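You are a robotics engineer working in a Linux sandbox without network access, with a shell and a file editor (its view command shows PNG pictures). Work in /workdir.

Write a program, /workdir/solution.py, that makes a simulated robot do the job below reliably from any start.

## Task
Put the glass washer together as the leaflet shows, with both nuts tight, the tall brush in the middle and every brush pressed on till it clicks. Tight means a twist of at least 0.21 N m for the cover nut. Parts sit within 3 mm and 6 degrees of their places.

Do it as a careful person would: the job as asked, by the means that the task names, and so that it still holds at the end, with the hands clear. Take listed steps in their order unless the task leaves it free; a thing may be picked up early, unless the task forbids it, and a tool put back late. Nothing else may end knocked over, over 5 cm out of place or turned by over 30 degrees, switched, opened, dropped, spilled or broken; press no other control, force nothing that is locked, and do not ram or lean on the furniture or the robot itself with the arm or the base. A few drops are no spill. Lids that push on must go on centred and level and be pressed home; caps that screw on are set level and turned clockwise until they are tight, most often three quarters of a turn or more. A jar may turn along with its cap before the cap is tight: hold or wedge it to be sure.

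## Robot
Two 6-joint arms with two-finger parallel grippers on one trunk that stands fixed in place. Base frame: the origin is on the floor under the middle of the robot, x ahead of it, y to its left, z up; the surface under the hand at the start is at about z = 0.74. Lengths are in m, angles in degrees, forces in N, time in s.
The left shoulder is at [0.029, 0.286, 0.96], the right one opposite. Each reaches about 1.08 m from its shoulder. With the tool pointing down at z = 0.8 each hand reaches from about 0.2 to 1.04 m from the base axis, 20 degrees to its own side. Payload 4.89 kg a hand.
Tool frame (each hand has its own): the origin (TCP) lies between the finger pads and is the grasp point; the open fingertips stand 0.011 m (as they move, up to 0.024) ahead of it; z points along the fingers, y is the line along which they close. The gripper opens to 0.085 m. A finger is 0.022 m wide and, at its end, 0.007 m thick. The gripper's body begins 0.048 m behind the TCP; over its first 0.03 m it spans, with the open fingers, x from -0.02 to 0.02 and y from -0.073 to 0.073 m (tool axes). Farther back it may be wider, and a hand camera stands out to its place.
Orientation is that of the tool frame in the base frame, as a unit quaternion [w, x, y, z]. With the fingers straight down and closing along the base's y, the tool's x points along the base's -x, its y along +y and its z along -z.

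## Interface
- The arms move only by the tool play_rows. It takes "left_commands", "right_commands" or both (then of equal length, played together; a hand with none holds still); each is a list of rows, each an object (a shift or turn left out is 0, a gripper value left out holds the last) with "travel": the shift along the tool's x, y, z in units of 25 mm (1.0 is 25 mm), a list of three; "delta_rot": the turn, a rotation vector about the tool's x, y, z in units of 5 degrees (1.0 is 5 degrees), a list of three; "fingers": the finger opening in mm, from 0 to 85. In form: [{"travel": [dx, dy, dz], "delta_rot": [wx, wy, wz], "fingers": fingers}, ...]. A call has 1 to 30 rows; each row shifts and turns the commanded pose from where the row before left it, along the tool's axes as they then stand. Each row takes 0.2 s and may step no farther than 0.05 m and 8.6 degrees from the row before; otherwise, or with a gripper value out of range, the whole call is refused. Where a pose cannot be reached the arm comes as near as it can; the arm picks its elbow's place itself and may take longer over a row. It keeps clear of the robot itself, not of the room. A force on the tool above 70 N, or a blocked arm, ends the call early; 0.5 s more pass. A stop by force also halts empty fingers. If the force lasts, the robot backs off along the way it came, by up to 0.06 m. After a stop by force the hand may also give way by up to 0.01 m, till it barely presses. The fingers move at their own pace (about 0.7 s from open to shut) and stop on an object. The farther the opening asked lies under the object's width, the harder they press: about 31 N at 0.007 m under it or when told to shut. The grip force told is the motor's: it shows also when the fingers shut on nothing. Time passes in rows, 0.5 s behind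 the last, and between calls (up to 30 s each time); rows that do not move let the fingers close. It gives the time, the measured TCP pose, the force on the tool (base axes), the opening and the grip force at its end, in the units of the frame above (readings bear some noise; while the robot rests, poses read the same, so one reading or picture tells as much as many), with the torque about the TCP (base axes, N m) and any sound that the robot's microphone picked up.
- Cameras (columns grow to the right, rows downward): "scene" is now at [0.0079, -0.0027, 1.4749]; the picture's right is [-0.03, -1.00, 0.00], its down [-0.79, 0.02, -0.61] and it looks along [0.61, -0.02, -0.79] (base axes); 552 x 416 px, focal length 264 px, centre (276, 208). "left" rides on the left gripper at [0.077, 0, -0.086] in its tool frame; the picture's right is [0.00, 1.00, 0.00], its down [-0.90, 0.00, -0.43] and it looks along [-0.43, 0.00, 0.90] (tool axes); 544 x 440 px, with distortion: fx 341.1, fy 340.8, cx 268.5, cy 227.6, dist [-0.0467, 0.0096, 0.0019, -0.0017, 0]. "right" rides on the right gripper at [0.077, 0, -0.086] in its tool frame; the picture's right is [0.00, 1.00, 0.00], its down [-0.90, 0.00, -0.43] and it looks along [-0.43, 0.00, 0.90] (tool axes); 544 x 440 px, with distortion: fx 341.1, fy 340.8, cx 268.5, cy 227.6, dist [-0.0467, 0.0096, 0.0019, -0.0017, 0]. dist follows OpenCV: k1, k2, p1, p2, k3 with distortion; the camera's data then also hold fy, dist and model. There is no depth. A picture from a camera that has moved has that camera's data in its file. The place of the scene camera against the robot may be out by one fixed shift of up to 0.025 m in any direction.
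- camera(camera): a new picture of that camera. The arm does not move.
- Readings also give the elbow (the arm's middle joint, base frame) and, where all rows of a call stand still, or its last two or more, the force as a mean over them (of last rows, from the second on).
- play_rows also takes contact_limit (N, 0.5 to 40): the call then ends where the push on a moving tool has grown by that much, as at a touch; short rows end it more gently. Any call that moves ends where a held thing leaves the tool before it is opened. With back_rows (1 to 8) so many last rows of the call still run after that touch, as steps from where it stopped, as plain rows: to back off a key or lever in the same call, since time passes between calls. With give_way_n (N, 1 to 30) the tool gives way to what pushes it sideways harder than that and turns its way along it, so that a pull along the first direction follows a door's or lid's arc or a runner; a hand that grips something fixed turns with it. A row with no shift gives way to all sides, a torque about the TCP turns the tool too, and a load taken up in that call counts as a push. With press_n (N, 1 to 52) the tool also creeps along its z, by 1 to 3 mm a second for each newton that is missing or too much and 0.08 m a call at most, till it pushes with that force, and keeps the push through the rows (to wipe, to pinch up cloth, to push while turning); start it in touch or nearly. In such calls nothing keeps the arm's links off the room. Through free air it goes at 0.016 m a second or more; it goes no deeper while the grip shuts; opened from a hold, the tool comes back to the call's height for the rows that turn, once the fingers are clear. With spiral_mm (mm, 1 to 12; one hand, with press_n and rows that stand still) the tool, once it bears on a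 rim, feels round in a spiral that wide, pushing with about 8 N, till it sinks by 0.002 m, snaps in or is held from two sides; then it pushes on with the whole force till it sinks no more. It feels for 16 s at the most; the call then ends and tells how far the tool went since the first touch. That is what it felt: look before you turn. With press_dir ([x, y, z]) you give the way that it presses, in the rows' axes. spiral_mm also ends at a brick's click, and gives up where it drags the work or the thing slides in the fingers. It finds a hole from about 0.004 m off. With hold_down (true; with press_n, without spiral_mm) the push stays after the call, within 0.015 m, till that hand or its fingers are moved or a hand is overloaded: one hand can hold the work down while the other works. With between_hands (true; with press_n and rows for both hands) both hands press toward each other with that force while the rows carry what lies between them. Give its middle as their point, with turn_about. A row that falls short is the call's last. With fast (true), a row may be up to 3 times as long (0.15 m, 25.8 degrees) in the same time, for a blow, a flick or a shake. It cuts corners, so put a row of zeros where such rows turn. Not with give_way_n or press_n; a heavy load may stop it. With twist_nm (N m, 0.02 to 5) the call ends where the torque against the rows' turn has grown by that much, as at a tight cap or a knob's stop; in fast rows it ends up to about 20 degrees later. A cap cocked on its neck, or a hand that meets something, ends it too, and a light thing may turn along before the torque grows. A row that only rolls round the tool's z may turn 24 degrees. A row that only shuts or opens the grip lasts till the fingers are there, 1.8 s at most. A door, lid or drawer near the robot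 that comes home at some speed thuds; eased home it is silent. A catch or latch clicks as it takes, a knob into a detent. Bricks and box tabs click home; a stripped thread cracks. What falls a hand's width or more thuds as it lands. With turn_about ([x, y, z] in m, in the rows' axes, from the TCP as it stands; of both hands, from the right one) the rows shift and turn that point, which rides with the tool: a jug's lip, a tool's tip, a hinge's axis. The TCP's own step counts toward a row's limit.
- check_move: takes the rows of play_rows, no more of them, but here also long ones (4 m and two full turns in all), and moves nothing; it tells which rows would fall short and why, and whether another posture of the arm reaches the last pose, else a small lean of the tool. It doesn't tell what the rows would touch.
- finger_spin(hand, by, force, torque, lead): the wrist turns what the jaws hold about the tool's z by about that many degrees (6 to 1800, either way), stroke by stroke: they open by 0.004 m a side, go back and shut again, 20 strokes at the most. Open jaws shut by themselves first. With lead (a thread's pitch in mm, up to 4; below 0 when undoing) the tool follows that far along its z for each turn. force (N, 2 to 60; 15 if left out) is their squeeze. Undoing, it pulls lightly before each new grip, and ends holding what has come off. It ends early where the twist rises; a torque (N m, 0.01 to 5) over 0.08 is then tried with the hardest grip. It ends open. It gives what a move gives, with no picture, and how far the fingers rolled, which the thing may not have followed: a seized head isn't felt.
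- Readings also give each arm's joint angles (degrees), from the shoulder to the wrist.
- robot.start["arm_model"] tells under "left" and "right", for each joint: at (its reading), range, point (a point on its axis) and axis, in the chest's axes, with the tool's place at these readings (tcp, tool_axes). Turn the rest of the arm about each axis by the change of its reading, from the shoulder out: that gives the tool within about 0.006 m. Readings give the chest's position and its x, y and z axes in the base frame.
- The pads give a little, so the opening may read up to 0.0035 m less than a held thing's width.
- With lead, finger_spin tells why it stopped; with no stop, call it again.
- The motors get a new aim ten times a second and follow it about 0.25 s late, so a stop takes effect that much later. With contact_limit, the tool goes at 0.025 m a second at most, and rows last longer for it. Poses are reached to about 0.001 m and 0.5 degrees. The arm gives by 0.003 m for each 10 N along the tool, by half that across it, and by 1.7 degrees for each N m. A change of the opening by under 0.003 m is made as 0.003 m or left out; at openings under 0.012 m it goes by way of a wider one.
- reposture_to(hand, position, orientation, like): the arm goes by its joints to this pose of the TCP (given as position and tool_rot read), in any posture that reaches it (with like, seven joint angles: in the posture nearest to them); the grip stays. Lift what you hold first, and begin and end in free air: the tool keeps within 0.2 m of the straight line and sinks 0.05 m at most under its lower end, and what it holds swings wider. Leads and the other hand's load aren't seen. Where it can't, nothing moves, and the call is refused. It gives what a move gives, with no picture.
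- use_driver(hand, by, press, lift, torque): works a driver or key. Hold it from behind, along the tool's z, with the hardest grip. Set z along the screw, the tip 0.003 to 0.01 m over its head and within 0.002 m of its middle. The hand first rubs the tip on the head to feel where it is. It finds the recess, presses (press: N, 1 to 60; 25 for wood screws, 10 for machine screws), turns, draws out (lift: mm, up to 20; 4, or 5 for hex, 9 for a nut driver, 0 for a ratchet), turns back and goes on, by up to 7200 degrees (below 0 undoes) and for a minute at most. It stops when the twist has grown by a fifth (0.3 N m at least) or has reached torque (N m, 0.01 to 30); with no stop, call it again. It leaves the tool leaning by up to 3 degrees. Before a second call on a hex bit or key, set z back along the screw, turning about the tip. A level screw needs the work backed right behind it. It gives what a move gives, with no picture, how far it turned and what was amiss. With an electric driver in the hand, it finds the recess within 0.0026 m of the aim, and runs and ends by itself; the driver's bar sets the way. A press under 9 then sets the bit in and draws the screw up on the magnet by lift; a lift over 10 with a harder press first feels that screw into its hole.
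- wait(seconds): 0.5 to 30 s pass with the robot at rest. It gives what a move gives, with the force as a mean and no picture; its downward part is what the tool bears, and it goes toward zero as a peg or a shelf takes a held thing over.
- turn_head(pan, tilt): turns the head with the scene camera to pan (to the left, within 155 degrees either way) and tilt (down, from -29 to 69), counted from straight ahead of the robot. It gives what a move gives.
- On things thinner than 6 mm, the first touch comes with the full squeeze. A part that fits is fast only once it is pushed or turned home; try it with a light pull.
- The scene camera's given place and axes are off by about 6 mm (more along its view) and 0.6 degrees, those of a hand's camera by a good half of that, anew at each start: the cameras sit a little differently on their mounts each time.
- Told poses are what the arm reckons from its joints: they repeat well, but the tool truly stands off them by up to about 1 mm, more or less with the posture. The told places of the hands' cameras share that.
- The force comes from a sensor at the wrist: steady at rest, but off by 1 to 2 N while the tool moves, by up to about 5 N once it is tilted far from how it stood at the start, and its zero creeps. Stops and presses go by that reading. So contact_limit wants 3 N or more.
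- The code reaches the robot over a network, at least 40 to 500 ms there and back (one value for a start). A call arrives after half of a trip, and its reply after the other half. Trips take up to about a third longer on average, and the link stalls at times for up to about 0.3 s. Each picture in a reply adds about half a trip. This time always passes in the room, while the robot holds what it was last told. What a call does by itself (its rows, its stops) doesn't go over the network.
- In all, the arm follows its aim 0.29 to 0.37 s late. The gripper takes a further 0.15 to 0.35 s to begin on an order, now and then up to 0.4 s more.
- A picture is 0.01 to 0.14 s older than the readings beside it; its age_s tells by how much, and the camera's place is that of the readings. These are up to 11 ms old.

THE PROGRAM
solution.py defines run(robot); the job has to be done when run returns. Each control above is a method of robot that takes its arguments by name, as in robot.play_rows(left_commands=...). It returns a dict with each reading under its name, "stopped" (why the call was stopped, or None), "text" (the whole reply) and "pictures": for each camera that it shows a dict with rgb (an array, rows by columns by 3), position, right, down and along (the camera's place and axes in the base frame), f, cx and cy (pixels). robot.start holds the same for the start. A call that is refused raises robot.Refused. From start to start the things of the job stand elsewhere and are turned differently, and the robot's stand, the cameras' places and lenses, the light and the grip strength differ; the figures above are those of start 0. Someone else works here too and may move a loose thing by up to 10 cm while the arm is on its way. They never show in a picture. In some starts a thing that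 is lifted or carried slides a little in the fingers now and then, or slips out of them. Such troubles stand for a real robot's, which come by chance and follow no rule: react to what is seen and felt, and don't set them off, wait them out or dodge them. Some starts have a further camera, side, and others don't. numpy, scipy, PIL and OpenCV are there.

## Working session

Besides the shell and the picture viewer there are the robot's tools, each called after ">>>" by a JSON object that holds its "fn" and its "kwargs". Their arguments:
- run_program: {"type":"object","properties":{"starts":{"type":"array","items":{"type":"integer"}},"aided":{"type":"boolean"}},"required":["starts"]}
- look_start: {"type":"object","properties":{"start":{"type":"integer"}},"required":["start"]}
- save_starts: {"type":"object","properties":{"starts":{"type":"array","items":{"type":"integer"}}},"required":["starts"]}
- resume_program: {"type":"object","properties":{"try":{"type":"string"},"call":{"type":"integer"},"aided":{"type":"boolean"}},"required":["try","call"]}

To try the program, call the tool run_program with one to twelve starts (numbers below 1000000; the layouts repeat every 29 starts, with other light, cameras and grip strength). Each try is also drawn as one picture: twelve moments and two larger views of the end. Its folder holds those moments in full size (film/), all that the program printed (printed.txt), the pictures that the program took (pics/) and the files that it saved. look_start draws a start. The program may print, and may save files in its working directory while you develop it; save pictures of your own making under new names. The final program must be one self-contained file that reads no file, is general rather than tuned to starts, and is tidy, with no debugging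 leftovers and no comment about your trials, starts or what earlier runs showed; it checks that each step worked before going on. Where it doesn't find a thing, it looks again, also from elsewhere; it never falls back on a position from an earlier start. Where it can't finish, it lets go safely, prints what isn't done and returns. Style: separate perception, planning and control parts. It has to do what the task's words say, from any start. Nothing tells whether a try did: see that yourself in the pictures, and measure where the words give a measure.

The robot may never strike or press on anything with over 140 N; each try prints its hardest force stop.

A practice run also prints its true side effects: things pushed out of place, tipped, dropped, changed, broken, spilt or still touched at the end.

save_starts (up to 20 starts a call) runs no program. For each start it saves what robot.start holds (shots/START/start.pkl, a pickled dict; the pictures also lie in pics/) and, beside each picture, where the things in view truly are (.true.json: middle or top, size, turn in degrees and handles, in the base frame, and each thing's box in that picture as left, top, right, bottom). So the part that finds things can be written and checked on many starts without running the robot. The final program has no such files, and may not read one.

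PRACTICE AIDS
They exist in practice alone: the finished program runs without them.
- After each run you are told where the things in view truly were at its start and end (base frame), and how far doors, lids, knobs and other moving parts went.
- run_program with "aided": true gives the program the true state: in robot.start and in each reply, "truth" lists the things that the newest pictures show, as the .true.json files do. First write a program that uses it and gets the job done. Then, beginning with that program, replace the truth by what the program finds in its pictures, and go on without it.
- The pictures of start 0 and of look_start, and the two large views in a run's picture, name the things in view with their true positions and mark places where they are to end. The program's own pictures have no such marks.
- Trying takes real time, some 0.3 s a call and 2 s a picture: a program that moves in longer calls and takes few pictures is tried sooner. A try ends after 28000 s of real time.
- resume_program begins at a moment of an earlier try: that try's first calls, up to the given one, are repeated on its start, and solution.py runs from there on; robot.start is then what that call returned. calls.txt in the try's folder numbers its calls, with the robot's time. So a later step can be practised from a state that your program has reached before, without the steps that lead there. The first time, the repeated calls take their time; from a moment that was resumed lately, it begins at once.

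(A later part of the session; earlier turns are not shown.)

```bash
cd /workdir; cat src/p5_job.py; cat dev/hooks.py dev/build.py dev/lib.py dev/stats.py
```

```text
# ======================================================================================
# The job
# ======================================================================================

@dataclass(eq=False)
class Seat:
    """Where a part belongs, in the base's frame."""
    shape: Shape
    name: str
    frame: Frame
    entry: float        # how far above its seat the part first meets its pin, stud or shaft


def seats():
    """In the leaflet's order."""
    for number, pin in enumerate(PINS, 1):
        yield Seat(GEAR, f"gear {number}", upright(*pin, 0.020), 0.021)
    yield Seat(COVER, "the cover", upright(0, 0, 0.032), 0.046)
    for number, stud in enumerate(STUDS, 1):
        yield Seat(NUT, f"nut {number}", upright(*stud, 0.036), 0.017)
    yield Seat(TALL_BRUSH, "the tall brush", upright(*PINS[0], 0.060), 0.018)
    for number, pin in enumerate(PINS[1:], 1):
        yield Seat(SHORT_BRUSH, f"short brush {number}", upright(*pin, 0.060), 0.018)


class Job:
    TRIES = 6
    NUT_TORQUE, NUT_PITCH, NUT_THREAD = 0.32, 0.00125, 0.008
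    SURVEY_HEIGHT = 1.18

    def __init__(self, robot):
        self.hands = {side: Hand(robot, side) for side in SIDES}
        self.loose = []         # the things on the table, but for the base
        self.base = {}          # the base's frame as each arm reckons it
        self.done, self.to_do = [], list(seats())

    # --- what is where ---------------------------------------------------------------

    def other(self, hand):
        return next(other for other in self.hands.values() if other is not hand)

    def washer(self, hand):
        """The base and the parts on it."""
        base = self.base.get(hand.side)
        if base is None:
            return []
        return [Thing(BASE, base), *(Thing(seat.shape, base @ seat.frame) for seat in self.done)]

    def things(self, hand, but=None):
        return [*self.washer(hand), *(thing for thing in self.loose if thing is not but)]

    def space(self, hand, but=None, above=TABLE):
        points = np.vstack([np.zeros((0, 3)), *(thing.points for thing in self.things(hand, but))])
        return Space(hand.arm, points[points[:, 2] >= above])

    def route(self, hand, goal, gap):
        other = self.other(hand)
        body = np.vstack([hand_points(round(other.gap, 3)), *([other.load.points] if other.load else [])])
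        points = np.vstack([tool_frame(other.aim)(body), *(thing.points for thing in self.things(hand))])
        return Space(hand.arm, points).route(hand.aim, goal, gap, hand.load)

    def carried(self, hand, view):
        return [] if hand.load is None else [Thing(hand.load.shape, view.tool @ hand.load.frame)]

    # --- moving about ----------------------------------------------------------------

    def park(self, hand):
        home = pose([0.42, 0.50 * SIDES[hand.side], 1.08])
        if np.abs(hand.aim - home).max() > 0.01:
            hand.move(*self.route(hand, home, hand.gap), tolerance=0.01)

    def travel(self, hand, goal, fingers=None, tolerance=0.004):
        self.park(self.other(hand))
        hand.move(*self.route(hand, goal, max(hand.gap, fingers or 0)), fingers=fingers, tolerance=tolerance)

    def view_from(self, hand, options):
        """A picture from the first of the poses that is free, or None."""
        free = self.space(hand).room(options, OPEN, hand.load) > 0.02
        if not free.any():
            return None
        self.travel(hand, options[free.argmax()], fingers=None if hand.load else OPEN, tolerance=0.01)
        return hand.look()

    # --- finding things --------------------------------------------------------------

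    def survey(self, attempt):
        """Pictures of the whole table; each attempt takes them from other places."""
        xs, ys, yaw = [((0.40, 0.66), (0.44, 0.14), 0), ((0.30, 0.53, 0.74), (0.56, 0.30, 0.02), 0),
                       ((0.36, 0.62), (0.50, 0.22, -0.06), -50)][attempt % 3]
        views = []
        for side, hand in self.hands.items():
            for row, y in enumerate(ys):
                for x in xs[::(-1) ** row]:
                    spot = viewing_pose([x, y * SIDES[side], self.SURVEY_HEIGHT], 0, yaw * SIDES[side], -15)
                    views.append(self.view_from(hand, [spot]))
        return [view for view in views if view]

    def view_base(self, hand, base):
        views = []
        for yaw, pitch, distance in ((70, 0, 0.26), (0, -25, 0.25), (0, 15, 0.30), (-70, 10, 0.26), (-140, -10, 0.26)):
            options = [viewing_pose(base.middle, distance + extra, yaw * SIDES[hand.side], pitch)
                       for extra in (0, 0.04, 0.08, 0.14)]
            views.append(self.view_from(hand, options))
        return [view for view in views if view]

    def get_ready(self):
        """Finds the base, calibrates both cameras on it, and then finds the rest."""
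        for hand in self.hands.values():
            hand.move(at_height(hand.aim, max(hand.aim[2], 1.08)), tolerance=0.01)
        views = []
        for attempt in range(3):
            views += self.survey(attempt)
            for hand in self.hands.values():
                hand.mount.balance([view for view in views if view.mount is hand.mount])
            self.loose = take_stock(views)
            bases = [thing for thing in self.loose if thing.shape is BASE]
            if bases and any(thing.shape is LEAFLET for thing in self.loose):
                break
        if not bases:
            raise Trouble("the base is not to be seen")
        for hand in reversed(self.hands.values()):
            around = self.view_base(hand, bases[0])
            base = with_studs_found(calibrate(hand.mount, bases[0], around), around)
            if not believable(base):
                raise Trouble("the base is not where it was seen")
            same_way = next(iter(self.base.values()), base.frame)
            self.base[hand.side] = base.frame @ upright(0, 0, 0, 180 * round((same_way.yaw - base.frame.yaw) / 180))
            views += around
        leaflets = [thing for thing in self.loose if thing.shape is LEAFLET]
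        self.loose = leaflets + take_stock(views, [*leaflets, base])

    def restock(self, shape):
        """Surveys the table till it shows a thing of that shape."""
        for attempt in range(3):
            views = self.survey(attempt)
            leaflets = [thing for thing in self.loose if thing.shape is LEAFLET]
            self.loose = leaflets + take_stock(views, [*leaflets, *self.washer(self.hands["left"])])
            if any(thing.shape is shape for thing in self.loose):
                return
        raise Trouble(f"no {shape.name} is to be seen")

    def find_again(self, hand, thing, view):
        """Looks for a thing that is not where it was: in that view, then from higher up."""
        self.loose.remove(thing)
        others = self.things(hand)
        shapes = BRUSHES if thing.shape in BRUSHES else [thing.shape]
        views = []
        for yaw in (0, -60 * SIDES[hand.side]):
            options = [viewing_pose(thing.middle, distance, yaw, -15) for distance in (0.33, 0.38, 0.44)]
            views += filter(None, [self.view_from(hand, options)])
            found = [new for new in search(shapes, views, others) if new.shape is thing.shape]
            if found:
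                self.loose.append(min(found, key=lambda new: np.linalg.norm(new.middle - thing.middle)))
                return

    # --- taking ----------------------------------------------------------------------

    def plan_grip(self, hand, thing, like=None):
        """The best grip for that hand and its merit; `like` is one to keep to if it still serves."""
        options = [(cost if like is None else cost + np.abs(grip.pose - like.pose) @ [2, 2, 0, 0.01, 0, 0], grip)
                   for cost, grip in grips(thing) if thing.shape is not COVER or self.can_place_cover(hand, thing, grip)]
        space = self.space(hand, thing)
        plans = [space.best([(cost, grip.way, grip) for cost, grip in options if grip.opening == opening], opening)
                 for opening in {grip.opening for _, grip in options}]
        return max(plans, key=lambda plan: plan[1], default=(None, -np.inf))

    def can_place_cover(self, hand, cover, grip):
        load = Thing(COVER, tool_frame(grip.pose).inverse @ cover.frame)
        return self.plan_placing(hand, load, self.to_do[0], grip.pose[3], cover)[0] is not None

    def choose(self, shape):
        """Which thing of that shape to take next, with which hand and how."""
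        plans = []
        for thing, hand in product([thing for thing in self.loose if thing.shape is shape], self.hands.values()):
            grip, merit = self.plan_grip(hand, thing)
            if grip:
                across = max(-SIDES[hand.side] * thing.middle[1], -0.05)
                plans.append((merit - 4 * across - 0.2 * np.linalg.norm(hand.aim[:2] - thing.middle[:2]), thing, hand, grip))
        if not plans:
            raise Trouble(f"no {shape.name} can be reached")
        return max(plans, key=lambda plan: plan[0])[1:]

    def pick(self, shape):
        if not any(thing.shape is shape for thing in self.loose):
            self.restock(shape)
        thing, hand, grip = self.choose(shape)
        for _ in range(4):
            self.travel(hand, grip.above, fingers=grip.opening)
            view = hand.look()
            seen = fit(thing, [view], self.things(hand, thing))
            LOG("pre", hand, thing, seen, grip)
            if seen.score < 0.6 or seen.seen < 0.2:
                self.find_again(hand, thing, view)
                raise Trouble(f"the {shape.name} was not where it had been seen")
            thing.frame, before = seen.frame, grip
            grip = self.plan_grip(hand, thing, before)[0]
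            if grip is None:
                raise Trouble(f"the {shape.name} cannot be reached")
            if np.abs(grip.pose - before.pose) @ [1, 1, 0, 0.0005, 0, 0] < 0.008 and grip.opening == before.opening:
                break
        hand.move(raised(grip.pose, grip.rise - 0.01), tolerance=0.001)
        if hand.feel_to(grip.pose) or not hand.grip(grip.width):
            hand.set_fingers(grip.opening)
            hand.move(grip.above)
            raise Trouble(f"the {shape.name} was not gripped")
        view = hand.look()
        seen = fit(thing, [view], self.things(hand, thing), reach=0.006)
        hand.load = Thing(shape, view.tool.inverse @ seen.frame)
        LOG("gripped", hand, thing, seen)
        self.loose.remove(thing)
        hand.move(raised(hand.aim, 0.03))
        return hand

    def check_load(self, hand):
        """Sees whether the thing is still held, and how it sits in the fingers now."""
        view = hand.look()
        guess, = self.carried(hand, view)
        seen = fit(guess, [view], spread=IN_HAND[guess.shape], about=view.tool, reach=0.008)
        LOG("held", hand, guess, seen, view)
        if seen.score < 0.5:
            raise Trouble(f"the {guess.shape.name} does not sit in the fingers as it should")
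        if guess.shape is not GEAR or np.linalg.norm(seen.frame.origin - guess.frame.origin) > 0.003:
            hand.load = Thing(guess.shape, view.tool.inverse @ seen.frame)
        return view

    def hand_over(self, giver):
        """Passes a brush held by its side to the other hand, which takes it by its top."""
        taker = self.other(giver)
        place = [0.5, 0.0, 1.08]
        self.travel(giver, handover_poses(giver.side, giver.load, place)[0])
        view = self.check_load(giver)
        taking = handover_poses(giver.side, giver.load, place)[1]
        taker.move(advanced(taking, -0.09), fingers=0.080, tolerance=0.001)
        if taker.feel_to(taking) or not taker.grip(0.052):
            taker.set_fingers(0.080)
            taker.move(advanced(taking, -0.09))
            raise Trouble("the brush was not handed over")
        depth = (tool_frame(taker.measured).inverse @ view.tool @ giver.load.frame).origin[2]
        taker.load, giver.load = Thing(giver.load.shape, Frame([0, 0, depth], turn("y", 180))), None
        giver.set_fingers(0.080)
        giver.move(advanced(giver.aim, -0.08))
        return taker

    # --- placing ---------------------------------------------------------------------

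    def plan_placing(self, hand, load, seat, near_yaw, but=None):
        """The yaw at which the hand best sets its load on the seat, and its merit."""
        place = self.base[hand.side] @ seat.frame
        sweep = (15, -45, -90, -135, -185) if load.shape is NUT else ()
        options = []
        for yaw in placing_yaws(load, place):
            goal = placing_pose(load, place, yaw)
            poses = [goal, raised(goal, 0.03), raised(goal, 0.06), *(goal + [0, 0, 0, extra, 0, 0] for extra in sweep)]
            options.append((abs(yaw - near_yaw) / 900 + abs(yaw) / 900, poses, yaw))
        return self.space(hand, but, place.origin[2] + 0.002).best(options, RELEASE[load.shape])

    def place(self, hand):
        """Brings the load to a free seat and slides it on as far as it goes. Returns the seat."""
        shape = hand.load.shape
        first = self.to_do[:1] if shape is GEAR and not self.done else self.to_do
        plans = [(*self.plan_placing(hand, hand.load, seat, hand.aim[3]), seat) for seat in first if seat.shape is shape]
        yaw, _, seat = max(plans, key=lambda plan: plan[1])
        if yaw is None:
            raise Trouble(f"there is no room to put on {seat.name}")

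        def seated():
            return placing_pose(hand.load, self.base[hand.side] @ seat.frame, yaw)
        self.travel(hand, raised(seated(), seat.entry + 0.015))
        view = self.check_load(hand)
        LOG("base", hand, self, view)
        goal = seated()
        hand.move(raised(goal, seat.entry + 0.010), tolerance=0.0006)
        rest = self.NUT_THREAD if shape is NUT else 0.0
        hand.feel_to(raised(goal, -0.008))
        LOG("touch", hand, goal)
        for spiral in (None, 0.005, 0.005):
            if hand.measured[2] - goal[2] > rest + 0.004:
                hand.press(8, spiral=spiral)
                LOG("spiral" if spiral else "push", hand, goal)
        if hand.measured[2] - goal[2] > rest + 0.004:
            hand.move(raised(goal, seat.entry + 0.015))
            raise Trouble(f"{seat.name} did not go on")
        return seat

    def tighten(self, hand, seat):
        start = hand.measured
        for _ in range(12):
            tight = hand.screw(360, self.NUT_TORQUE, self.NUT_PITCH)
            LOG("screw", hand, start)
            if tight:
                return
            hand.move(at_height(start, hand.aim[2]), tolerance=0.001)
        raise Trouble(f"{seat.name} does not get tight")

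    def click(self, hand, seat):
        for force in (22, 30):
            hand.press(force, rows=6)
            LOG("press", hand)
            if hand.heard:
                return
        raise Trouble(f"{seat.name} did not click")

    def release(self, hand):
        hand.ease()
        shape, hand.load = hand.load.shape, None
        hand.set_fingers(RELEASE[shape])
        hand.move(raised(hand.aim, 0.06))

    def put_on_next(self):
        shape = self.to_do[0].shape
        hand = next((hand for hand in self.hands.values() if hand.load), None) or self.pick(shape)
        if hand.load.frame.tilt < 135:
            hand = self.hand_over(hand)
        seat = self.place(hand)
        if shape is NUT:
            self.tighten(hand, seat)
        elif shape in BRUSHES:
            self.click(hand, seat)
        self.release(hand)
        self.to_do.remove(seat)
        self.done.append(seat)
        view = self.view_from(hand, [viewing_pose(self.base[hand.side]([0, 0, 0.03]), distance, hand.aim[3]) for distance in (0.26, 0.30, 0.34, 0.38)])
        LOG("after", hand, self, view, seat)
        LOG("done", hand, self, seat)

    def recover(self):
        for hand in self.hands.values():
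            if hand.load and hand.gap < WIDTH[hand.load.shape] - 0.005:
                hand.load = None

    def assemble(self):
        self.get_ready()
        while self.to_do:
            for attempt in range(self.TRIES):
                try:
                    self.put_on_next()
                    break
                except Trouble as trouble:
                    LOG("TROUBLE", trouble)
                    if attempt == self.TRIES - 1:
                        raise
                    self.recover()
        for hand in self.hands.values():
            self.park(hand)


RELEASE = {GEAR: 0.036, COVER: 0.030, NUT: 0.044, TALL_BRUSH: 0.066, SHORT_BRUSH: 0.066}
WIDTH = {GEAR: 0.018, COVER: 0.012, NUT: 0.029, TALL_BRUSH: 0.052, SHORT_BRUSH: 0.052}
IN_HAND = {GEAR: (0.002, 0.001, 0.002, 0, 0.001, 0), NUT: (0.002, 0.001, 0.002, 0, 0.002, 0),
           COVER: (0.002, 0.001, 0.002, 0.02, 0.02, 0.02), TALL_BRUSH: (0.0005, 0.0005, 0.001, 0.005, 0.005, 0),
           SHORT_BRUSH: (0.0005, 0.0005, 0.001, 0.005, 0.005, 0)}


def run(robot):
    job = Job(robot)
    try:
        job.assemble()
    except Trouble as trouble:
        print(f"Stopped: {trouble}. Not done: {', '.join(seat.name for seat in job.to_do)}.")


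# ---- DEV ----
import pickle, traceback, time
np.set_printoptions(suppress=True, precision=2, linewidth=200)
_L=open('log.txt','w'); _S={'n':0,'truth':None,'shots':[],'calls':0,'clock':0}
_NAMES={'glass washer base':'base','brush gear':'gear','gear cover':'cover','tall brush':'tall brush','short brush':'short brush','cover nut':'nut','leaflet':'leaflet'}
def P(*a): _L.write('[%d c%d p%d] '%(_S['clock'],_S['calls'],len(_S['shots'])-1)+' '.join(str(b) for b in a)+'\n'); _L.flush()
def _mm(v): return (np.asarray(v)*1000).round(1)
def _true(t):
    c=[q for q in (_S['truth'] or []) if _NAMES.get(q['name'])==t.shape.name]
    if not c: return ''
    q=min(c,key=lambda q:np.linalg.norm(t.middle-q['centre'])); return 'TRUE d=%s tilt %s'%(_mm(np.array(q['centre'])-t.middle),q['tilt'])
def _ld(f): 
    return '%s ax %s'%(_mm(f.origin),np.degrees(f.axes[:,2]).round(1))
def LOG(tag,*a):
    try:
        h=a[0]; s=h.side[0].upper() if isinstance(h,Hand) else ''
        if tag=='pre': P(tag,s,a[1].shape.name,a[2].middle.round(3).tolist(),'moved',_mm(a[2].middle-a[1].middle)[:2],'sc %.2f/%.2f'%(a[2].score,a[2].seen),'yaw %.0f op %.0f'%(a[3].pose[3],a[3].opening*1000),_true(a[2]))
        elif tag=='gripped': P(tag,s,_ld(h.load.frame),'sc %.2f/%.2f'%(a[2].score,a[2].seen),'gap %.1f'%(h.gap*1000),_true(a[2]))
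        elif tag=='held': P(tag,s,_ld(a[3].tool.inverse@a[2].frame),'d',_mm((a[3].tool.inverse@a[2].frame).origin-h.load.frame.origin),'sc %.2f/%.2f'%(a[2].score,a[2].seen),'gap %.1f'%(h.gap*1000),_true(a[2]))
        elif tag=='base':
            j,v=a[1:]; w=j.washer(h); cov=any(x.shape is COVER for x in j.done); b=fit(Thing(COVERED_BASE if cov else BASE,w[0].frame),[v],[x for x in w[1:] if x.shape is not COVER]+j.loose+j.carried(h,v),reach=0.006); P(tag,s,_mm(b.frame.origin-w[0].frame.origin)[:2],'%.2f'%wrap(b.frame.yaw-w[0].frame.yaw),'sc %.2f/%.2f'%(b.score,b.seen))
        elif tag=='after':
            j,v,seat=a[1:]; w=j.washer(h); cov=any(x.shape is COVER for x in j.done); b=fit(Thing(COVERED_BASE if cov else BASE,w[0].frame),[v],[x for x in w[1:] if x.shape is not COVER]+j.loose,reach=0.006)
            q=fit(w[-1],[v],[x for x in w[1:-1] if x.shape in BRUSHES],reach=0.005)
            P(tag,s,_mm(b.frame.origin-w[0].frame.origin)[:2],'%.2f'%wrap(b.frame.yaw-w[0].frame.yaw),'sc %.2f/%.2f'%(b.score,b.seen),'part',_mm(q.frame.origin-w[-1].frame.origin)[:2],'sc %.2f/%.2f'%(q.score,q.seen))
            if b.score>0.7 and b.seen>0.3:
                for k in j.base: j.base[k]=b.frame@w[0].frame.inverse@j.base[k]
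        elif tag in('touch','spiral','screw','push'): P(tag,s,_mm((h.measured-a[1])[:3]),(h.measured-a[1])[3:].round(1),'F',h.force.round(1),'T',h.torque,h.heard,h.stop.split('): ')[-1][:40],h.reading.get('fingers rolled',''),h.reading.get('strokes',''))
        elif tag=='press': P(tag,s,'z %.4f'%h.measured[2],'F',h.force.round(1),h.heard,h.stop[:60])
        elif tag=='done': P(tag,s,a[2].name)
        else: P(tag,*[getattr(x,'side',x) for x in a])
    except Exception: P('logfail',tag,traceback.format_exc()[-300:])
class _Robot:
    def __init__(s,r): s._r=r; s.start=r.start; s.Refused=r.Refused
    def __getattr__(s,name):
        f=getattr(s._r,name)
        def g(**k):
            r=f(**k); _S['calls']+=1; _S['clock']=r.get('clock',_S['clock'])
            if r.get('truth'): _S['truth']=r['truth']
            st=r.get('stopped') or ''
            if name=='play_rows' and (('out of reach' in r['text']) or r.get('heard') or (st and 'force on the tool changed' not in st and 'sank' not in st)): P('  !',st[:300],'| heard',r.get('heard'),'| reach' if 'out of reach' in r['text'] else '',[k2 for k2 in k if k2.endswith('commands')])
            return r
        return g
_look=Hand.look
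def _look2(h):
    v=_look(h); _S['shots'].append(dict(side=h.side,rgb=v.rgb,told=(v.told.origin,v.told.axes),focal=v.focal,centre=v.centre,dist=v.distortion,gap=v.gap,truth=_S['truth'],load=h.load and (h.load.shape.name,h.load.frame.origin,h.load.frame.axes))); return v
Hand.look=_look2
_run=run; _Job=Job
class Job(_Job):
    def __init__(s,r): _Job.__init__(s,r); _S['job']=s
def run(robot):
    t0=time.time()
    try: _run(_Robot(robot))
    except Exception: P(traceback.format_exc()); print(traceback.format_exc()[-600:])
    j=_S['job']; P('END todo',[s.name for s in j.to_do],'real %.0f cpu %.0f'%(time.time()-t0,time.process_time()))
    pickle.dump(dict(shots=_S['shots'],mounts={s:(h.mount.on_tool.origin,h.mount.on_tool.axes,h.mount.error,h.mount.white) for s,h in j.hands.items()},base={s:(f.origin,f.axes) for s,f in j.base.items()},start={k:v for k,v in robot.start.items() if k!='pictures'}),open('data.pkl','wb'))
import sys,glob,re
src=''.join(open(f).read() for f in sorted(glob.glob('/workdir/src/p*.py'),key=lambda f:f.replace('_','0')))
if 'final' in sys.argv: src=re.sub(r'^ *LOG\(.*\n','',src,flags=re.M)
else:
    src+=open('/workdir/dev/hooks.py').read()
    for f in sys.argv[1:]: src+='\n'+open(f).read()
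compile(src,'solution.py','exec'); open('/workdir/solution.py','w').write(src); print(len(src.splitlines()),'lines')
import pickle,glob,sys,time,os
for _f in sorted(glob.glob('/workdir/src/p*.py'), key=lambda f: f.replace('_','0')):
    exec(compile(open(_f).read(),_f,'exec'))
np.set_printoptions(suppress=True, precision=4, linewidth=170)
NAMES={'glass washer base':BASE,'brush gear':GEAR,'gear cover':COVER,'tall brush':TALL_BRUSH,'short brush':SHORT_BRUSH,'cover nut':NUT,'leaflet':LEAFLET}
def rtool(r,side):
    w,x,y,z=r[f'{side}_tool_rot']; return Frame(r[f'{side}_position'],Rotation.from_quat([x,y,z,w]).as_matrix())
def true_thing(t):
    sh=NAMES[t['name']]; c=t['centre']
    if sh in BRUSHES and c[2]<0.775:
        R=turn('z',t['yaw'])@turn('y',90); return Thing(sh,Frame(np.array([c[0],c[1],0.766])-R[:,2]*sh.height/2,R))
    if sh is LEAFLET:
        f=upright(c[0],c[1],TABLE,t['yaw']+90); return Thing(sh,f.nudged([-0.0965,0,0,0,0,0]))
    return Thing(sh,upright(c[0],c[1],TABLE,t['yaw']))
def load(f):
    d=pickle.load(open(f,'rb')); st=d['start']
    M={s:Mount(st['pictures'][s],rtool(st,s)) for s in SIDES}
    for s in d['shots']: s['view']=View(s['pic'],M[s['side']],s['gap'])
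    for s in SIDES: M[s].balance([x['view'] for x in d['shots'] if x['side']==s and x['tag']=='survey'])
    d['M']=M; d['true']=[true_thing(t) for t in d['things']]; return d
def overlay(v,things=(),sc=1,reach=0.003,mask=True,others=()):
    im=cv2.resize(v.rgb[...,::-1],None,fx=sc,fy=sc,interpolation=cv2.INTER_CUBIC)
    P=lambda p:tuple(np.round((p+0.5)*sc-0.5).astype(int))
    if mask:
        cs,_=cv2.findContours(cv2.resize(v.hidden.astype(np.uint8),None,fx=sc,fy=sc),cv2.RETR_LIST,cv2.CHAIN_APPROX_SIMPLE); cv2.drawContours(im,cs,-1,(255,0,255),1)
    for t in things:
        e=v.edges(t,reach,v.hidden|v.silhouette([s for o in others for s in o.solids],1))
        if e is None: continue
        px=v.project(t.frame(e.points))[0]
        for p,q,f in zip(px,e.pixels,e.found):
            cv2.circle(im,P(p),1,(0,0,255),-1)
            if f: cv2.circle(im,P(q),0 if sc<2 else 1,(0,255,0),-1)
    return im
def sheet(ims,cols,out='/tmp/s.png',sc=1,rot=True):
    ims=[cv2.resize(i[::-1,::-1] if rot else i,None,fx=sc,fy=sc,interpolation=cv2.INTER_AREA) for i in ims]
    ims=[cv2.resize(i,ims[0].shape[1::-1]) for i in ims]
    while len(ims)%cols: ims.append(np.zeros_like(ims[0]))
    cv2.imwrite(out,np.vstack([np.hstack(ims[k:k+cols]) for k in range(0,len(ims),cols)]))
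def crop(v,im,t,size,sc):
    c=v.project(t.middle)[0]*sc; return cv2.getRectSubPix(im,(size,size),(float(c[0]),float(c[1])))
SH={s.name:s for s in KIT}
def LOG(*a): pass
def loadrun(name):
    d=pickle.load(open(glob.glob(f'/workdir/runs/*{name}')[-1]+'/data.pkl','rb')); M={}
    for s,(o,a,e,w) in d['mounts'].items():
        m=Mount.__new__(Mount); m.on_tool=Frame(o,a); m.error=e; m.white=w; M[s]=m
    V=[]
    for s in d['shots']:
        o,a=s['told']; v=View(dict(rgb=s['rgb'],position=o,right=a[:,0],down=a[:,1],along=a[:,2],f=s['focal'][0],fy=s['focal'][1],cx=s['centre'][0],cy=s['centre'][1],dist=s['dist']),M[s['side']],s['gap'])
        v.side=s['side']; v.truth=s['truth']; v.load=s['load'] and Thing(SH[s['load'][0]],Frame(*s['load'][1:])); V.append(v)
    d['V']=V; d['M']=M; d['base']={s:Frame(*f) for s,f in d['base'].items()}; return d
import sys,glob,re,collections,numpy as np
np.set_printoptions(suppress=True,precision=1,linewidth=200)
num=lambda s:np.array([float(x) for x in re.findall(r'-?\d+\.?\d*',s)])
S=collections.defaultdict(list)
for f in sorted(glob.glob(f'/workdir/runs/{sys.argv[1]}_*/log.txt')):
    n=f.split('start')[1].split('/')[0]; kind=None; seq=[]
    for l in open(f):
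        m=re.match(r'\[(\d+) c(\d+) p(-?\d+)\] +(\S+) ?(.*)',l)
        if not m: continue
        tag,rest=m[4],m[5]; br=re.findall(r'\[([^\]]*)\]',rest); sc=re.findall(r'sc (\S+)/(\S+)',rest)
        if tag=='pre': kind=rest[2:].split(' [')[0]; S[kind,'pre sc'].append((float(sc[0][0]),n,m[3]))
        if tag=='gripped': S[kind,'grip sc'].append((float(sc[0][0]),n,m[3]))
        if tag=='held':
            side='side' if abs(num(br[1])[2])<40 else 'ax'
            S[kind,'held sc '+side].append((float(sc[0][0]),n,m[3])); S[kind,'held d '+side].append((-np.linalg.norm(num(br[2])).round(1),n,m[3]))
        if tag=='base' and float(sc[0][1])>0.05: S[kind,'hover base d'].append((-np.linalg.norm(num(br[0])).round(1),n,m[3])); S[kind,'hover base sc'].append((float(sc[0][0]),n,m[3]))
        if tag=='after' and len(sc)>1:
            S[kind,'after d'].append((-np.linalg.norm(num(br[0])).round(1),n,m[3])); S[kind,'after sc'].append((float(sc[0][0]),n,m[3])); S[kind,'part d'].append((-np.linalg.norm(num(br[1])).round(1),n,m[3])); S[kind,'part sc'].append((float(sc[1][0]),n,m[3]))
        if tag in('touch','push','spiral'): seq.append('%s%.0f'%(tag[0],num(br[0])[2]))
        if tag=='press': S[kind,'z'].append((float(rest.split()[2])*1000,n,m[3])); seq.append('P')
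        if tag=='done': S[kind,'seq'].append(' '.join(seq)); seq=[]
for (k,t),v in sorted(S.items()):
    if t=='seq': print(k,t,dict(collections.Counter(v).most_common()))
    elif len(sys.argv)<3 or re.search(sys.argv[2],t): v=sorted(v); print(k,t,'n',len(v),'med',abs(v[len(v)//2][0]),'worst',['%s@%s:%s'%(abs(a),b,c) for a,b,c in v[:3]], v[-1][0] if t=='z' else '')
```

```bash
cd /workdir; grep -n "nut" -A6 runs/015_start2/log.txt | head -60 | cut -c1-190; python dev/stats.py 015 'grip sc|held|hover|z' | cut -c1-170
```

```text
45:[335 c173 p42] pre R nut [0.743, -0.299, 0.748] moved [0.1 1.7] sc 1.00/1.00 yaw 0 op 46 TRUE d=[-1.   0.8  0.5] tilt 0
46-[343 c177 p43] gripped R [-0.3  0.4 26.2] ax [  0.   -0.  -57.3] sc 1.00/0.50 gap 28.4 TRUE d=[-1.1  0.8  0.5] tilt 0
47-[351 c181 p44] held R [-0.5  0.3 26.6] ax [  0.   -0.  -57.3] d [-0.2 -0.1  0.4] sc 1.00/0.50 gap 28.4 TRUE d=[-1.6 -0.6 -0.2] tilt 1
48-[351 c181 p44] base R [-0.3 -0.1] 0.01 sc 0.77/0.11
49-[355 c183 p44] touch R [-0.7  0.1 11.4] [ 0.2 -0.   0.3] F [-1.2  1.8 -1. ] T [-0.04 -0.02  0.  ]  the force on the tool changed by as much  
50-[386 c184 p44] screw R [-0.8  0.2  2.7] [-0.3  0.2  0.2] F [ 0.   0.8 -0.2] T [-0.1  -0.01 -0.01]   360.0 4
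51-[417 c186 p44] screw R [-1.1  0.   2.6] [0.2 0.2 0.3] F [ 0.1  0.7 -0.4] T [-0.1   0.03  0.  ]   360.0 4
--
62:[574 c209 p44] TROUBLE nut 2 does not get tight
63:[579 c212 p45] pre R nut [0.751, -0.121, 0.748] moved [-0.8  0.7] sc 1.00/1.00 yaw 0 op 46 TRUE d=[-1.1  1.1  0.5] tilt 0
64-[586 c216 p46] gripped R [-0.4  0.4 26.3] ax [  0.1   0.2 -57.3] sc 1.00/0.50 gap 28.4 TRUE d=[-1.4  1.   0.5] tilt 0
65-[594 c220 p47] held R [-0.3  0.3 26.3] ax [  0.1   0.2 -57.3] d [ 0. -0.  0.] sc 0.90/0.50 gap 28.4 TRUE d=[-1.1  0.1 -0.2] tilt 0
66-[594 c220 p47] base R [-0.2  0.5] 0.39 sc 1.00/0.14
67-[598 c222 p47] touch R [-0.1  0.7  8.4] [-0.2 -0.   0.1] F [-0.2  2.1  0.8] T [-0.22 -0.05  0.  ]  the force on the tool changed by as much  
68-[619 c223 p47] screw R [-0.4 -0.2 -1.2] [-179.6    0.     0. ] F [ 0.   1.1 -0.2] T [-0.16 -0.02  0.  ]   360.0 3
69-[646 c225 p47] screw R [-0.4 -0.3 -2.3] [-180.     0.5   -0.5] F [-0.1  1.   0.2] T [-0.13 -0.04 -0.01]   360.0 3
--
76:[780 c240 p48] done R nut 1
77:[951 c342 p82] TROUBLE no nut is to be seen
78:[1125 c444 p116] TROUBLE no nut is to be seen
79:[1298 c546 p150] TROUBLE no nut is to be seen
80:[1470 c648 p184] TROUBLE no nut is to be seen
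81:[1646 c750 p218] TROUBLE no nut is to be seen
82:[1823 c852 p252] TROUBLE no nut is to be seen
83:[1823 c852 p252] END todo ['nut 2', 'the tall brush', 'short brush 1', 'short brush 2', 'short brush 3', 'short brush 4'] real 1102 cpu 108
cover grip sc n 10 med 0.98 worst ['0.88@4:41', '0.91@0:39', '0.92@28:47'] 
cover held d ax n 10 med 0.2 worst ['7.7@8:40', '4.6@1:43', '2.5@13:40'] 
cover held sc ax n 10 med 0.86 worst ['0.74@4:42', '0.82@2:40', '0.82@28:48'] 
cover seq {'t0': 9, 't1': 1}
gear grip sc n 50 med 0.89 worst ['0.85@7:31', '0.86@0:19', '0.86@0:35'] 
gear held d ax n 50 med 2.1 worst ['3.1@28:44', '3.1@5:38', '3.0@2:28'] 
gear held sc ax n 50 med 0.9 worst ['0.72@0:32', '0.75@5:38', '0.81@28:32'] 
gear hover base d n 50 med 0.8 worst ['2.4@5:34', '2.1@1:36', '2.0@2:24'] 
gear hover base sc n 50 med 0.97 worst ['0.89@7:32', '0.9@13:36', '0.91@0:36'] 
gear seq {'t-0': 25, 't0': 17, 't19 p15 s-1': 1, 't18 p13 s-0': 1, 't22 p17 s2': 1, 't-1': 1, 't22 p18 s1': 1, 't23 p19 s2': 1, 't19 p14 s-0': 1, 't1': 1}
nut grip sc n 19 med 1.0 worst ['1.0@0:43', '1.0@0:47', '1.0@1:46'] 
nut held d ax n 19 med 0.4 worst ['6.4@8:48', '0.9@5:50', '0.9@7:50'] 
nut held sc ax n 19 med 1.0 worst ['0.8@1:47', '0.8@4:46', '0.9@13:44'] 
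nut hover base d n 19 med 0.8 worst ['4.0@6:72', '2.1@1:51', '1.6@28:52'] 
nut hover base sc n 19 med 0.86 worst ['0.77@0:44', '0.77@2:44', '0.8@4:50'] 
nut seq {'t8': 13, 't16 p10': 1, 't16 p15 s8': 1, 't11': 1, 't11 t8': 1, 't16 p11': 1}
short brush grip sc n 35 med 0.88 worst ['0.6@5:63', '0.62@7:63', '0.65@6:90'] 
short brush held d ax n 31 med 1.5 worst ['3.4@1:79', '3.1@8:63', '2.9@7:70'] 
short brush held d side n 30 med 0.5 worst ['2.4@6:91', '2.2@6:96', '1.0@0:67'] 
short brush held sc ax n 31 med 0.78 worst ['0.6@8:70', '0.62@4:75', '0.63@0:68'] 
short brush held sc side n 30 med 0.84 worst ['0.2@6:96', '0.7@6:91', '0.76@4:59'] 
short brush hover base d n 15 med 0.6 worst ['1.4@1:74', '1.2@1:79', '0.9@0:73'] 
short brush hover base sc n 15 med 1.0 worst ['0.9@4:65', '0.99@7:60', '1.0@0:58'] 
short brush seq {'t2 P': 18, 't3 P': 6, 't0 P': 3, 't-1 P': 1, 't1 P': 1, 't-2 P': 1, 't4 p4 P': 1}
short brush z n 31 med 893.9 worst ['891.7@1:74', '892.3@1:69', '892.8000000000001@4:75'] 897.1
tall brush grip sc n 8 med 0.9 worst ['0.82@8:51', '0.88@5:53', '0.89@13:51'] 
tall brush held d ax n 8 med 1.3 worst ['7.3@8:53', '4.0@1:64', '2.0@4:55'] 
tall brush held d side n 8 med 0.4 worst ['2.2@8:52', '0.9@13:52', '0.6@5:54'] 
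tall brush held sc ax n 8 med 0.98 worst ['0.86@13:53', '0.93@7:55', '0.95@0:53'] 
tall brush held sc side n 8 med 0.93 worst ['0.51@8:52', '0.78@7:54', '0.88@13:52'] 
tall brush hover base d n 8 med 0.6 worst ['1.1@6:77', '0.8@1:64', '0.7@4:55'] 
tall brush hover base sc n 8 med 1.0 worst ['0.98@7:55', '1.0@0:53', '1.0@1:64'] 
tall brush seq {'t2 P': 4, 't3 P': 3, 't5 p4 s4 P': 1}
tall brush z n 8 med 934.4 worst ['933.4@1:64', '933.6@7:55', '934.3000000000001@5:55'] 936.3000000000001
```

```bash
cd /workdir; cat dev/t_g.py dev/t_survey.py dev/t_plan.py dev/x_reach.py | cut -c1-260; ls runs | tail -30 | tr '\n' ' '
```

```text
exec(open('/workdir/dev/lib.py').read())
C=[]
for n in (0,4,1,2,5,6,7,8,28,13):
    d=loadrun(f'015_start{n}'); V=d['V']
    idx=[k for k,v in enumerate(V) if v.load and v.load.shape is GEAR]
    for m,k in enumerate(idx):
        B=d['base'][V[k].side]; gears=[Thing(GEAR,B@upright(*p,0.02)) for p in PINS]
        on=[g for g in gears if m and fit(g,[V[idx[m-1]+1]],reach=0.004).score>0.6]
        C.append((n,k,V[k-2],V[k-1],V[k],on))

for r,z,mask in ((0.035,0.01,1),(0.036,0.008,1),(0.036,0.009,1),(0.0357,0.0085,1),(0.0357,0.0085,0)):
    HG=Shape('gear','cream',GEAR.solids,[circle(r,z,count=48)],rough=0.002)
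    D=[];S=[];E=[]
    for n,k,pre,g,h,on in C:
        rel=h.load.frame
        for sh,out in (([0,0,0],D),([0.005,0,0],E),([-0.005,0,0.006],E),([0,0,0.009],E)):
            b=fit(Thing(HG,h.tool@Frame(sh)@rel),[h],on if mask else (),spread=(0.005,0.001,0.005,0,0,0),about=h.tool,reach=0.012)
            out.append(((h.tool.inverse@b.frame).origin-rel.origin)*1000); S.append((b.score,b.seen))
    D=np.array(D); print(r,z,mask,'held d',D.mean(0).round(2),D.std(0).round(2),np.abs(D).max(0).round(1),'shifted',np.abs(E).max(0).round(1),'min sc',np.min(S,0).round(2))
exec(open('/workdir/dev/lib.py').read())
def compare(found,true,verbose=True):
    out=[]; used=set()
    for t in true:
        c=[f for f in found if f.shape is t.shape and id(f) not in used]
        f=min(c,key=lambda f:np.linalg.norm(f.middle-t.middle),default=None)
        if f is None or np.linalg.norm(f.middle-t.middle)>0.02: out.append(f'MISS {t.shape.name}{t.middle[:2].round(2)}'); continue
        used.add(id(f)); a=''
        if t.shape in BRUSHES: a=' %.0f°'%np.degrees(np.arccos(np.clip(f.frame.axes[:,2]@t.frame.axes[:,2],-1,1)))
        elif t.shape in (BASE,COVER,LEAFLET): a=' %.0f°'%wrap(f.frame.yaw-t.frame.yaw,90 if t.shape is BASE else 180)
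        if verbose: out.append('%s %.1f%s s%.2f/%.1f'%(t.shape.name[0],np.linalg.norm(f.middle-t.middle)*1000,a,f.score,f.seen))
    out+=[f'EXTRA {f.shape.name}{f.middle[:2].round(2)} s{f.score:.2f}/{f.seen:.1f}' for f in found if id(f) not in used]
    return ' | '.join(out)
if __name__=='__main__':
  for f in sorted(glob.glob('runs/012*/data.pkl')):
    d=load(f); vs=[x['view'] for x in d['shots'] if x['tag']=='survey']
    t0=time.time(); th=take_stock(vs); print(f,'%.1fs'%(time.time()-t0),compare(th,d['true']))
    B=[t for t in th if t.shape is BASE][0]
    for s in SIDES:
        cv=[x['view'] for x in d['shots'] if x['side']==s and x['tag']=='calib']
        b=with_studs_found(calibrate(d['M'][s],B,cv),cv); print(round(wrap(b.frame.yaw-[t for t in d['true'] if t.shape is BASE][0].frame.yaw,180),1),end=' ')
    vs=[x['view'] for x in d['shots'] if x['tag'] in('survey','calib')]
    t0=time.time(); th=take_stock(vs); print('   CAL %.1fs'%(time.time()-t0),compare(th,d['true']))
exec(open('/workdir/dev/lib.py').read())
L=pickle.load(open('dev/layouts.pkl','rb'))
class R: pass
for k in ([int(a) for a in sys.argv[1:]] or range(29)):
    r=R(); r.start=pickle.load(open(f'shots/{k}/start.pkl','rb')); j=Job(r)
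    T=[true_thing(t) for t in L[k]]; B=[t for t in T if t.shape is BASE][0]
    j.loose=[t for t in T if t is not B]; j.base={s:B.frame for s in SIDES}
    for s,h in j.hands.items(): h.aim=pose([0.42,0.5*SIDES[s],1.08])
    out=[]; t0=time.time()
    while j.to_do:
        sh=j.to_do[0].shape
        if not any(t.shape is sh for t in j.loose): out.append('none'); j.done.append(j.to_do.pop(0)); continue
        try: t,h,g=j.choose(sh)
        except Trouble as e: out.append('FAIL '+sh.name); j.loose.remove([t for t in j.loose if t.shape is sh][0]); j.done.append(j.to_do.pop(0)); continue
        room=j.space(h,t).room(g.way,g.opening).min(); load=Thing(sh,tool_frame(g.pose).inverse@t.frame); j.loose.remove(t); tag=h.side[0]
        if lies(t):
            a,b=handover_poses(h.side,load,[0.5,0,1.08]); o=j.other(h)
            if not (h.arm.solve(np.array([a,advanced(a,-0.08)]))[0].all() and o.arm.solve(np.array([b,advanced(b,-0.09)]))[0].all()): tag+='HANDOVER'
            h=o; load=Thing(sh,Frame([0,0,AXIAL_GRIPS[sh][0]],turn('y',180)))
        first=j.to_do[:1] if not j.done else j.to_do
        yaw,m,seat=max([(*j.plan_placing(h,load,s,0),s) for s in first if s.shape is sh],key=lambda p:p[1])
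        r2=j.space(h).room([placing_pose(load,B.frame@seat.frame,yaw)],RELEASE[sh])[0] if yaw is not None else -1
        if min(room,r2)<0.012 or len(tag)>1 or t.middle[1]*(1 if tag[0]=='l' else -1)<-0.05: out.append('%s:%s(%.2f,%.2f) y%.0f r%.0f>%s r%.0f'%(sh.name,tag,*t.middle[:2],g.pose[3],room*1000,yaw,r2*1000))
        j.to_do.remove(seat); j.done.append(seat)
    print(k,'%.0fs'%(time.time()-t0),' | '.join(out),flush=True)
def run(robot):
    j=_Job(robot); h=j.hands['right']
    def chk(p):
        c=tool_frame(h.aim).inverse@tool_frame(p)
        mid=(h.aim+p)/2; fr=[tool_frame(x) for x in (h.aim,mid,p)]
        rows=[{"travel":((a.inverse@b).origin/0.025).tolist(),"delta_rot":(Rotation.from_matrix((a.inverse@b).axes).as_rotvec(degrees=True)/5).tolist()} for a,b in zip(fr,fr[1:])]
        r=robot.check_move(right_commands=rows); return r
    r=chk(pose([0.319,-0.365,0.7665],0)); P({k:v for k,v in r.items() if k!='pictures'})
    r=chk(pose([0.5,-0.365,0.7665],0)); P({k:v for k,v in r.items() if k!='pictures'})
    for x in (0.25,0.28,0.32,0.36,0.40,0.93):
      for y in (-0.55,-0.365,-0.2,0.0):
        out=[]
        for yaw in (0,90,-90):
          for z in (0.7665,0.85):
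            p=pose([x,y,z],yaw); r=chk(p); out.append('%d/%d'%(h.arm.solve(np.array([p]))[0][0], 'short' not in r['text']))
        P(x,y,out,r['text'][:0])
    P(robot.start['arm_model']['right'])
005_start0 006_start0 007_start0 008_start0 009_start0 010_start0 011_start0 012_start12 012_start15 012_start26 012_start34 012_start4 012_start9 013_start0 013_start15 013_start26 013_start4 014_start0 014_start4 015_start0 015_start1 015_start13 015_start2 015_start28 015_start4 015_start5 015_start6 015_start7 015_start8 016_start28 
```

```bash
cd /workdir; sed -n 49,62p runs/015_start2/log.txt | cut -c1-200; sed -n 68,76p runs/015_start2/log.txt | cut -c1-200; head -c 1500 runs/016_start28/log.txt; grep -h "TROUBLE\|  !" runs/015_*/log.txt | cut -c1-200 | grep -v "heard snap" | head -40
```

```text
[355 c183 p44] touch R [-0.7  0.1 11.4] [ 0.2 -0.   0.3] F [-1.2  1.8 -1. ] T [-0.04 -0.02  0.  ]  the force on the tool changed by as much  
[386 c184 p44] screw R [-0.8  0.2  2.7] [-0.3  0.2  0.2] F [ 0.   0.8 -0.2] T [-0.1  -0.01 -0.01]   360.0 4
[417 c186 p44] screw R [-1.1  0.   2.6] [0.2 0.2 0.3] F [ 0.1  0.7 -0.4] T [-0.1   0.03  0.  ]   360.0 4
[451 c188 p44] screw R [-0.8  0.4  1.8] [-0.   0.1  0.2] F [-0.3  0.4 -0.4] T [-0.06 -0.06  0.  ]   360.0 4
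[482 c190 p44] screw R [-0.8  0.2  1.9] [0.1 0.  0.6] F [ 0.   1.2 -0.3] T [-0.16  0.   -0.01]   360.0 4
[514 c192 p44] screw R [-0.8  0.2  1.7] [-0.4  0.2  1. ] F [-0.2  1.1 -0.6] T [-0.14 -0.02  0.01]   360.0 4
[547 c194 p44] screw R [ 0.2 -0.7  5. ] [20.1  0.3  1.9] F [ 0.   0.7 -0.1] T [-0.1  -0.01  0.01]  the grip shut on nothing 340.0 3
[554 c198 p44] screw R [0.  0.2 4.7] [0.2 0.2 0.1] F [ 0.2  1.  -0.8] T [-0.13  0.02  0.  ]  the jaws are shut, and hold nothing 0.0 0
[558 c200 p44] screw R [0.  0.2 4.7] [-0.3  0.3  0. ] F [ 0.1  1.1 -0.7] T [-0.16  0.01  0.  ]  the jaws are shut, and hold nothing 0.0 0
[562 c202 p44] screw R [0.  0.3 4.7] [-0.3 -0.3  0.1] F [-0.1  1.2 -0.5] T [-0.15 -0.02  0.01]  the jaws are shut, and hold nothing 0.0 0
[565 c204 p44] screw R [ 0.5 -0.4  4.9] [ 0.3  0.1 -0.3] F [ 0.1  1.5 -0.6] T [-0.19  0.    0.01]  the jaws are shut, and hold nothing 0.0 0
[569 c206 p44] screw R [-0.8 -0.4  5.1] [ 0.2 -0.3  0.2] F [-0.1  0.8 -0.3] T [-0.1  -0.02  0.  ]  the jaws are shut, and hold nothing 0.0 0
[573 c208 p44] screw R [-0.1  0.   4.8] [-0.3  0.2  0.2] F [ 0.   1.4 -0.6] T [-0.18  0.    0.  ]  the jaws are shut, and hold nothing 0.0 0
[574 c209 p44] TROUBLE nut 2 does not get tight
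[619 c223 p47] screw R [-0.4 -0.2 -1.2] [-179.6    0.     0. ] F [ 0.   1.1 -0.2] T [-0.16 -0.02  0.  ]   360.0 3
[646 c225 p47] screw R [-0.4 -0.3 -2.3] [-180.     0.5   -0.5] F [-0.1  1.   0.2] T [-0.13 -0.04 -0.01]   360.0 3
[673 c227 p47] screw R [-0.2 -0.3 -3.4] [-179.7   -0.1   -0.2] F [ 0.3  1.2 -0.5] T [-0.16  0.02  0.01]   360.0 3
[700 c229 p47] screw R [-0.7 -0.6 -4.4] [-180.3    0.2   -0.4] F [ 0.1  1.  -0.2] T [-0.15  0.    0.  ]   360.0 3
[727 c231 p47] screw R [-1.1 -0.6 -5.3] [-179.5    0.4   -0.8] F [ 0.3  0.8 -0.6] T [-0.12  0.04  0.  ]   360.0 3
[754 c233 p47] screw R [-0.6 -0.3 -6.3] [-180.    -0.    -0.1] F [ 0.5  1.2 -0.5] T [-0.17  0.06  0.  ]   360.0 3
[774 c235 p47] screw R [-0.9 -0.4 -6.2] [-37.5   0.   -0.2] F [-0.1  1.1 -0.7] T [-0.15 -0.04 -0.01]  the twist at the wrist rose to the torqu 22.0 2
[780 c240 p48] after R [-0.9 -0.5] 0.12 sc 0.85/0.36 part [ 0.2 -0.3] sc 0.95/1.00
[780 c240 p48] done R nut 1
[0 c0 p-1] {'stopped': None, 'text': "right hand would fall short: row 2 (row 2: the arm would meet the robot's body; short by 0.018 m and 0.0 degrees; no clear posture reaches the last pose from here; it does with the tool turned by [-15.0, 0.0, 0.0] degrees about the base axes)", 'right hand would fall short': "row 2 (row 2: the arm would meet the robot's body; short by 0.018 m and 0.0 degrees; no clear posture reaches the last pose from here; it does with the tool turned by [-15.0, 0.0, 0.0] degrees about the base axes)", 'truth': [{'name': 'glass washer base', 'centre': [0.447, -0.1, 0.767], 'size': [0.19, 0.19, 0.053], 'yaw': -86.0, 'tilt': 0, 'foot_top_z': [0.74, 0.793]}, {'name': 'brush gear', 'centre': [0.645, -0.029, 0.769], 'size': [0.069, 0.069, 0.058], 'yaw': 93.0, 'tilt': 0, 'foot_top_z': [0.74, 0.798]}, {'name': 'brush gear', 'centre':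 [0.667, -0.304, 0.769], 'size': [0.069, 0.069, 0.058], 'yaw': 101.0, 'tilt': 0, 'foot_top_z': [0.74, 0.798]}, {'name': 'brush gear', 'centre': [0.412, -0.261, 0.769], 'size': [0.069, 0.069, 0.058], 'yaw': 85.0, 'tilt': 0, 'foot_top_z': [0.74, 0.798]}, {'name': 'gear cover', 'centre': [0.517, 0.148, 0.753], 'size': [0.18, 0.18, 0.026], 'yaw': 0.0, 'tilt': 0, 'foot_top_z': [0.74, 0.766]}, {'name': 'tall brush', 'centre': [0.336, -0.566, 0.766], 'size': [0.052, 0.052, 0.155], 'yaw': -108.0, 'tilt': 90, 'foot_top_z': [0.74, 0.792]}, {'name': 'short brush', 'centre': [0.498, -0.514, 0.766], 'size': [0.052, 0.052, 0.115], 'yaw': -137.0,[285 c162 p38] TROUBLE the cover was not gripped
[293 c168 p40] TROUBLE the cover was not where it had been seen
[1097 c407 p82]   ! stopped in row 6 (left hand): the held thing left the tool; the commanded pose is now the measured one | heard thud  ['left_commands']
[1097 c407 p82] TROUBLE the left hand did not get there: stopped in row 6 (left hand): the held thing left the tool; the commanded pose is now the measured one
[971 c333 p66]   ! stopped in row 5 (left hand): the held thing left the tool; the commanded pose is now the measured one | heard thud  ['left_commands']
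[971 c333 p66] TROUBLE the left hand did not get there: stopped in row 5 (left hand): the held thing left the tool; the commanded pose is now the measured one
[574 c209 p44] TROUBLE nut 2 does not get tight
[951 c342 p82] TROUBLE no nut is to be seen
[1125 c444 p116] TROUBLE no nut is to be seen
[1298 c546 p150] TROUBLE no nut is to be seen
[1470 c648 p184] TROUBLE no nut is to be seen
[1646 c750 p218] TROUBLE no nut is to be seen
[1823 c852 p252] TROUBLE no nut is to be seen
[674 c296 p78]   !  | heard None | reach ['right_commands']
[674 c296 p78] TROUBLE the right hand was stopped: out of reach
[680 c301 p79]   !  | heard None | reach ['right_commands']
[680 c301 p79] TROUBLE the right hand was stopped: out of reach
[685 c306 p80]   !  | heard None | reach ['right_commands']
[685 c306 p80] TROUBLE the right hand was stopped: out of reach
[691 c311 p81]   !  | heard None | reach ['right_commands']
[691 c311 p81] TROUBLE the right hand was stopped: out of reach
[696 c316 p82]   !  | heard None | reach ['right_commands']
[696 c316 p82] TROUBLE the right hand was stopped: out of reach
[702 c321 p83]   !  | heard None | reach ['right_commands']
[702 c321 p83] TROUBLE the right hand was stopped: out of reach
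[191 c99 p27] TROUBLE the gear was not where it had been seen
[976 c335 p68] TROUBLE the short brush was not where it had been seen
[156 c97 p27] TROUBLE the gear was not where it had been seen
[1101 c439 p96] TROUBLE the short brush does not sit in the fingers as it should
[1107 c441 p96]   !  | heard thud  ['left_commands']
[1138 c462 p104]   !  | heard None | reach ['right_commands']
[1138 c462 p104] TROUBLE the right hand did not get there: out of reach
[1139 c463 p104]   !  | heard None | reach ['right_commands']
[1139 c463 p104] TROUBLE the right hand did not get there: out of reach
[1141 c464 p104]   !  | heard None | reach ['right_commands']
[1141 c464 p104] TROUBLE the right hand did not get there: out of reach
[1142 c465 p104]   !  | heard None | reach ['right_commands']
[1142 c465 p104] TROUBLE the right hand did not get there: out of reach
[1143 c466 p104]   !  | heard None | reach ['right_commands']
[1143 c466 p104] TROUBLE the right hand did not get there: out of reach
```

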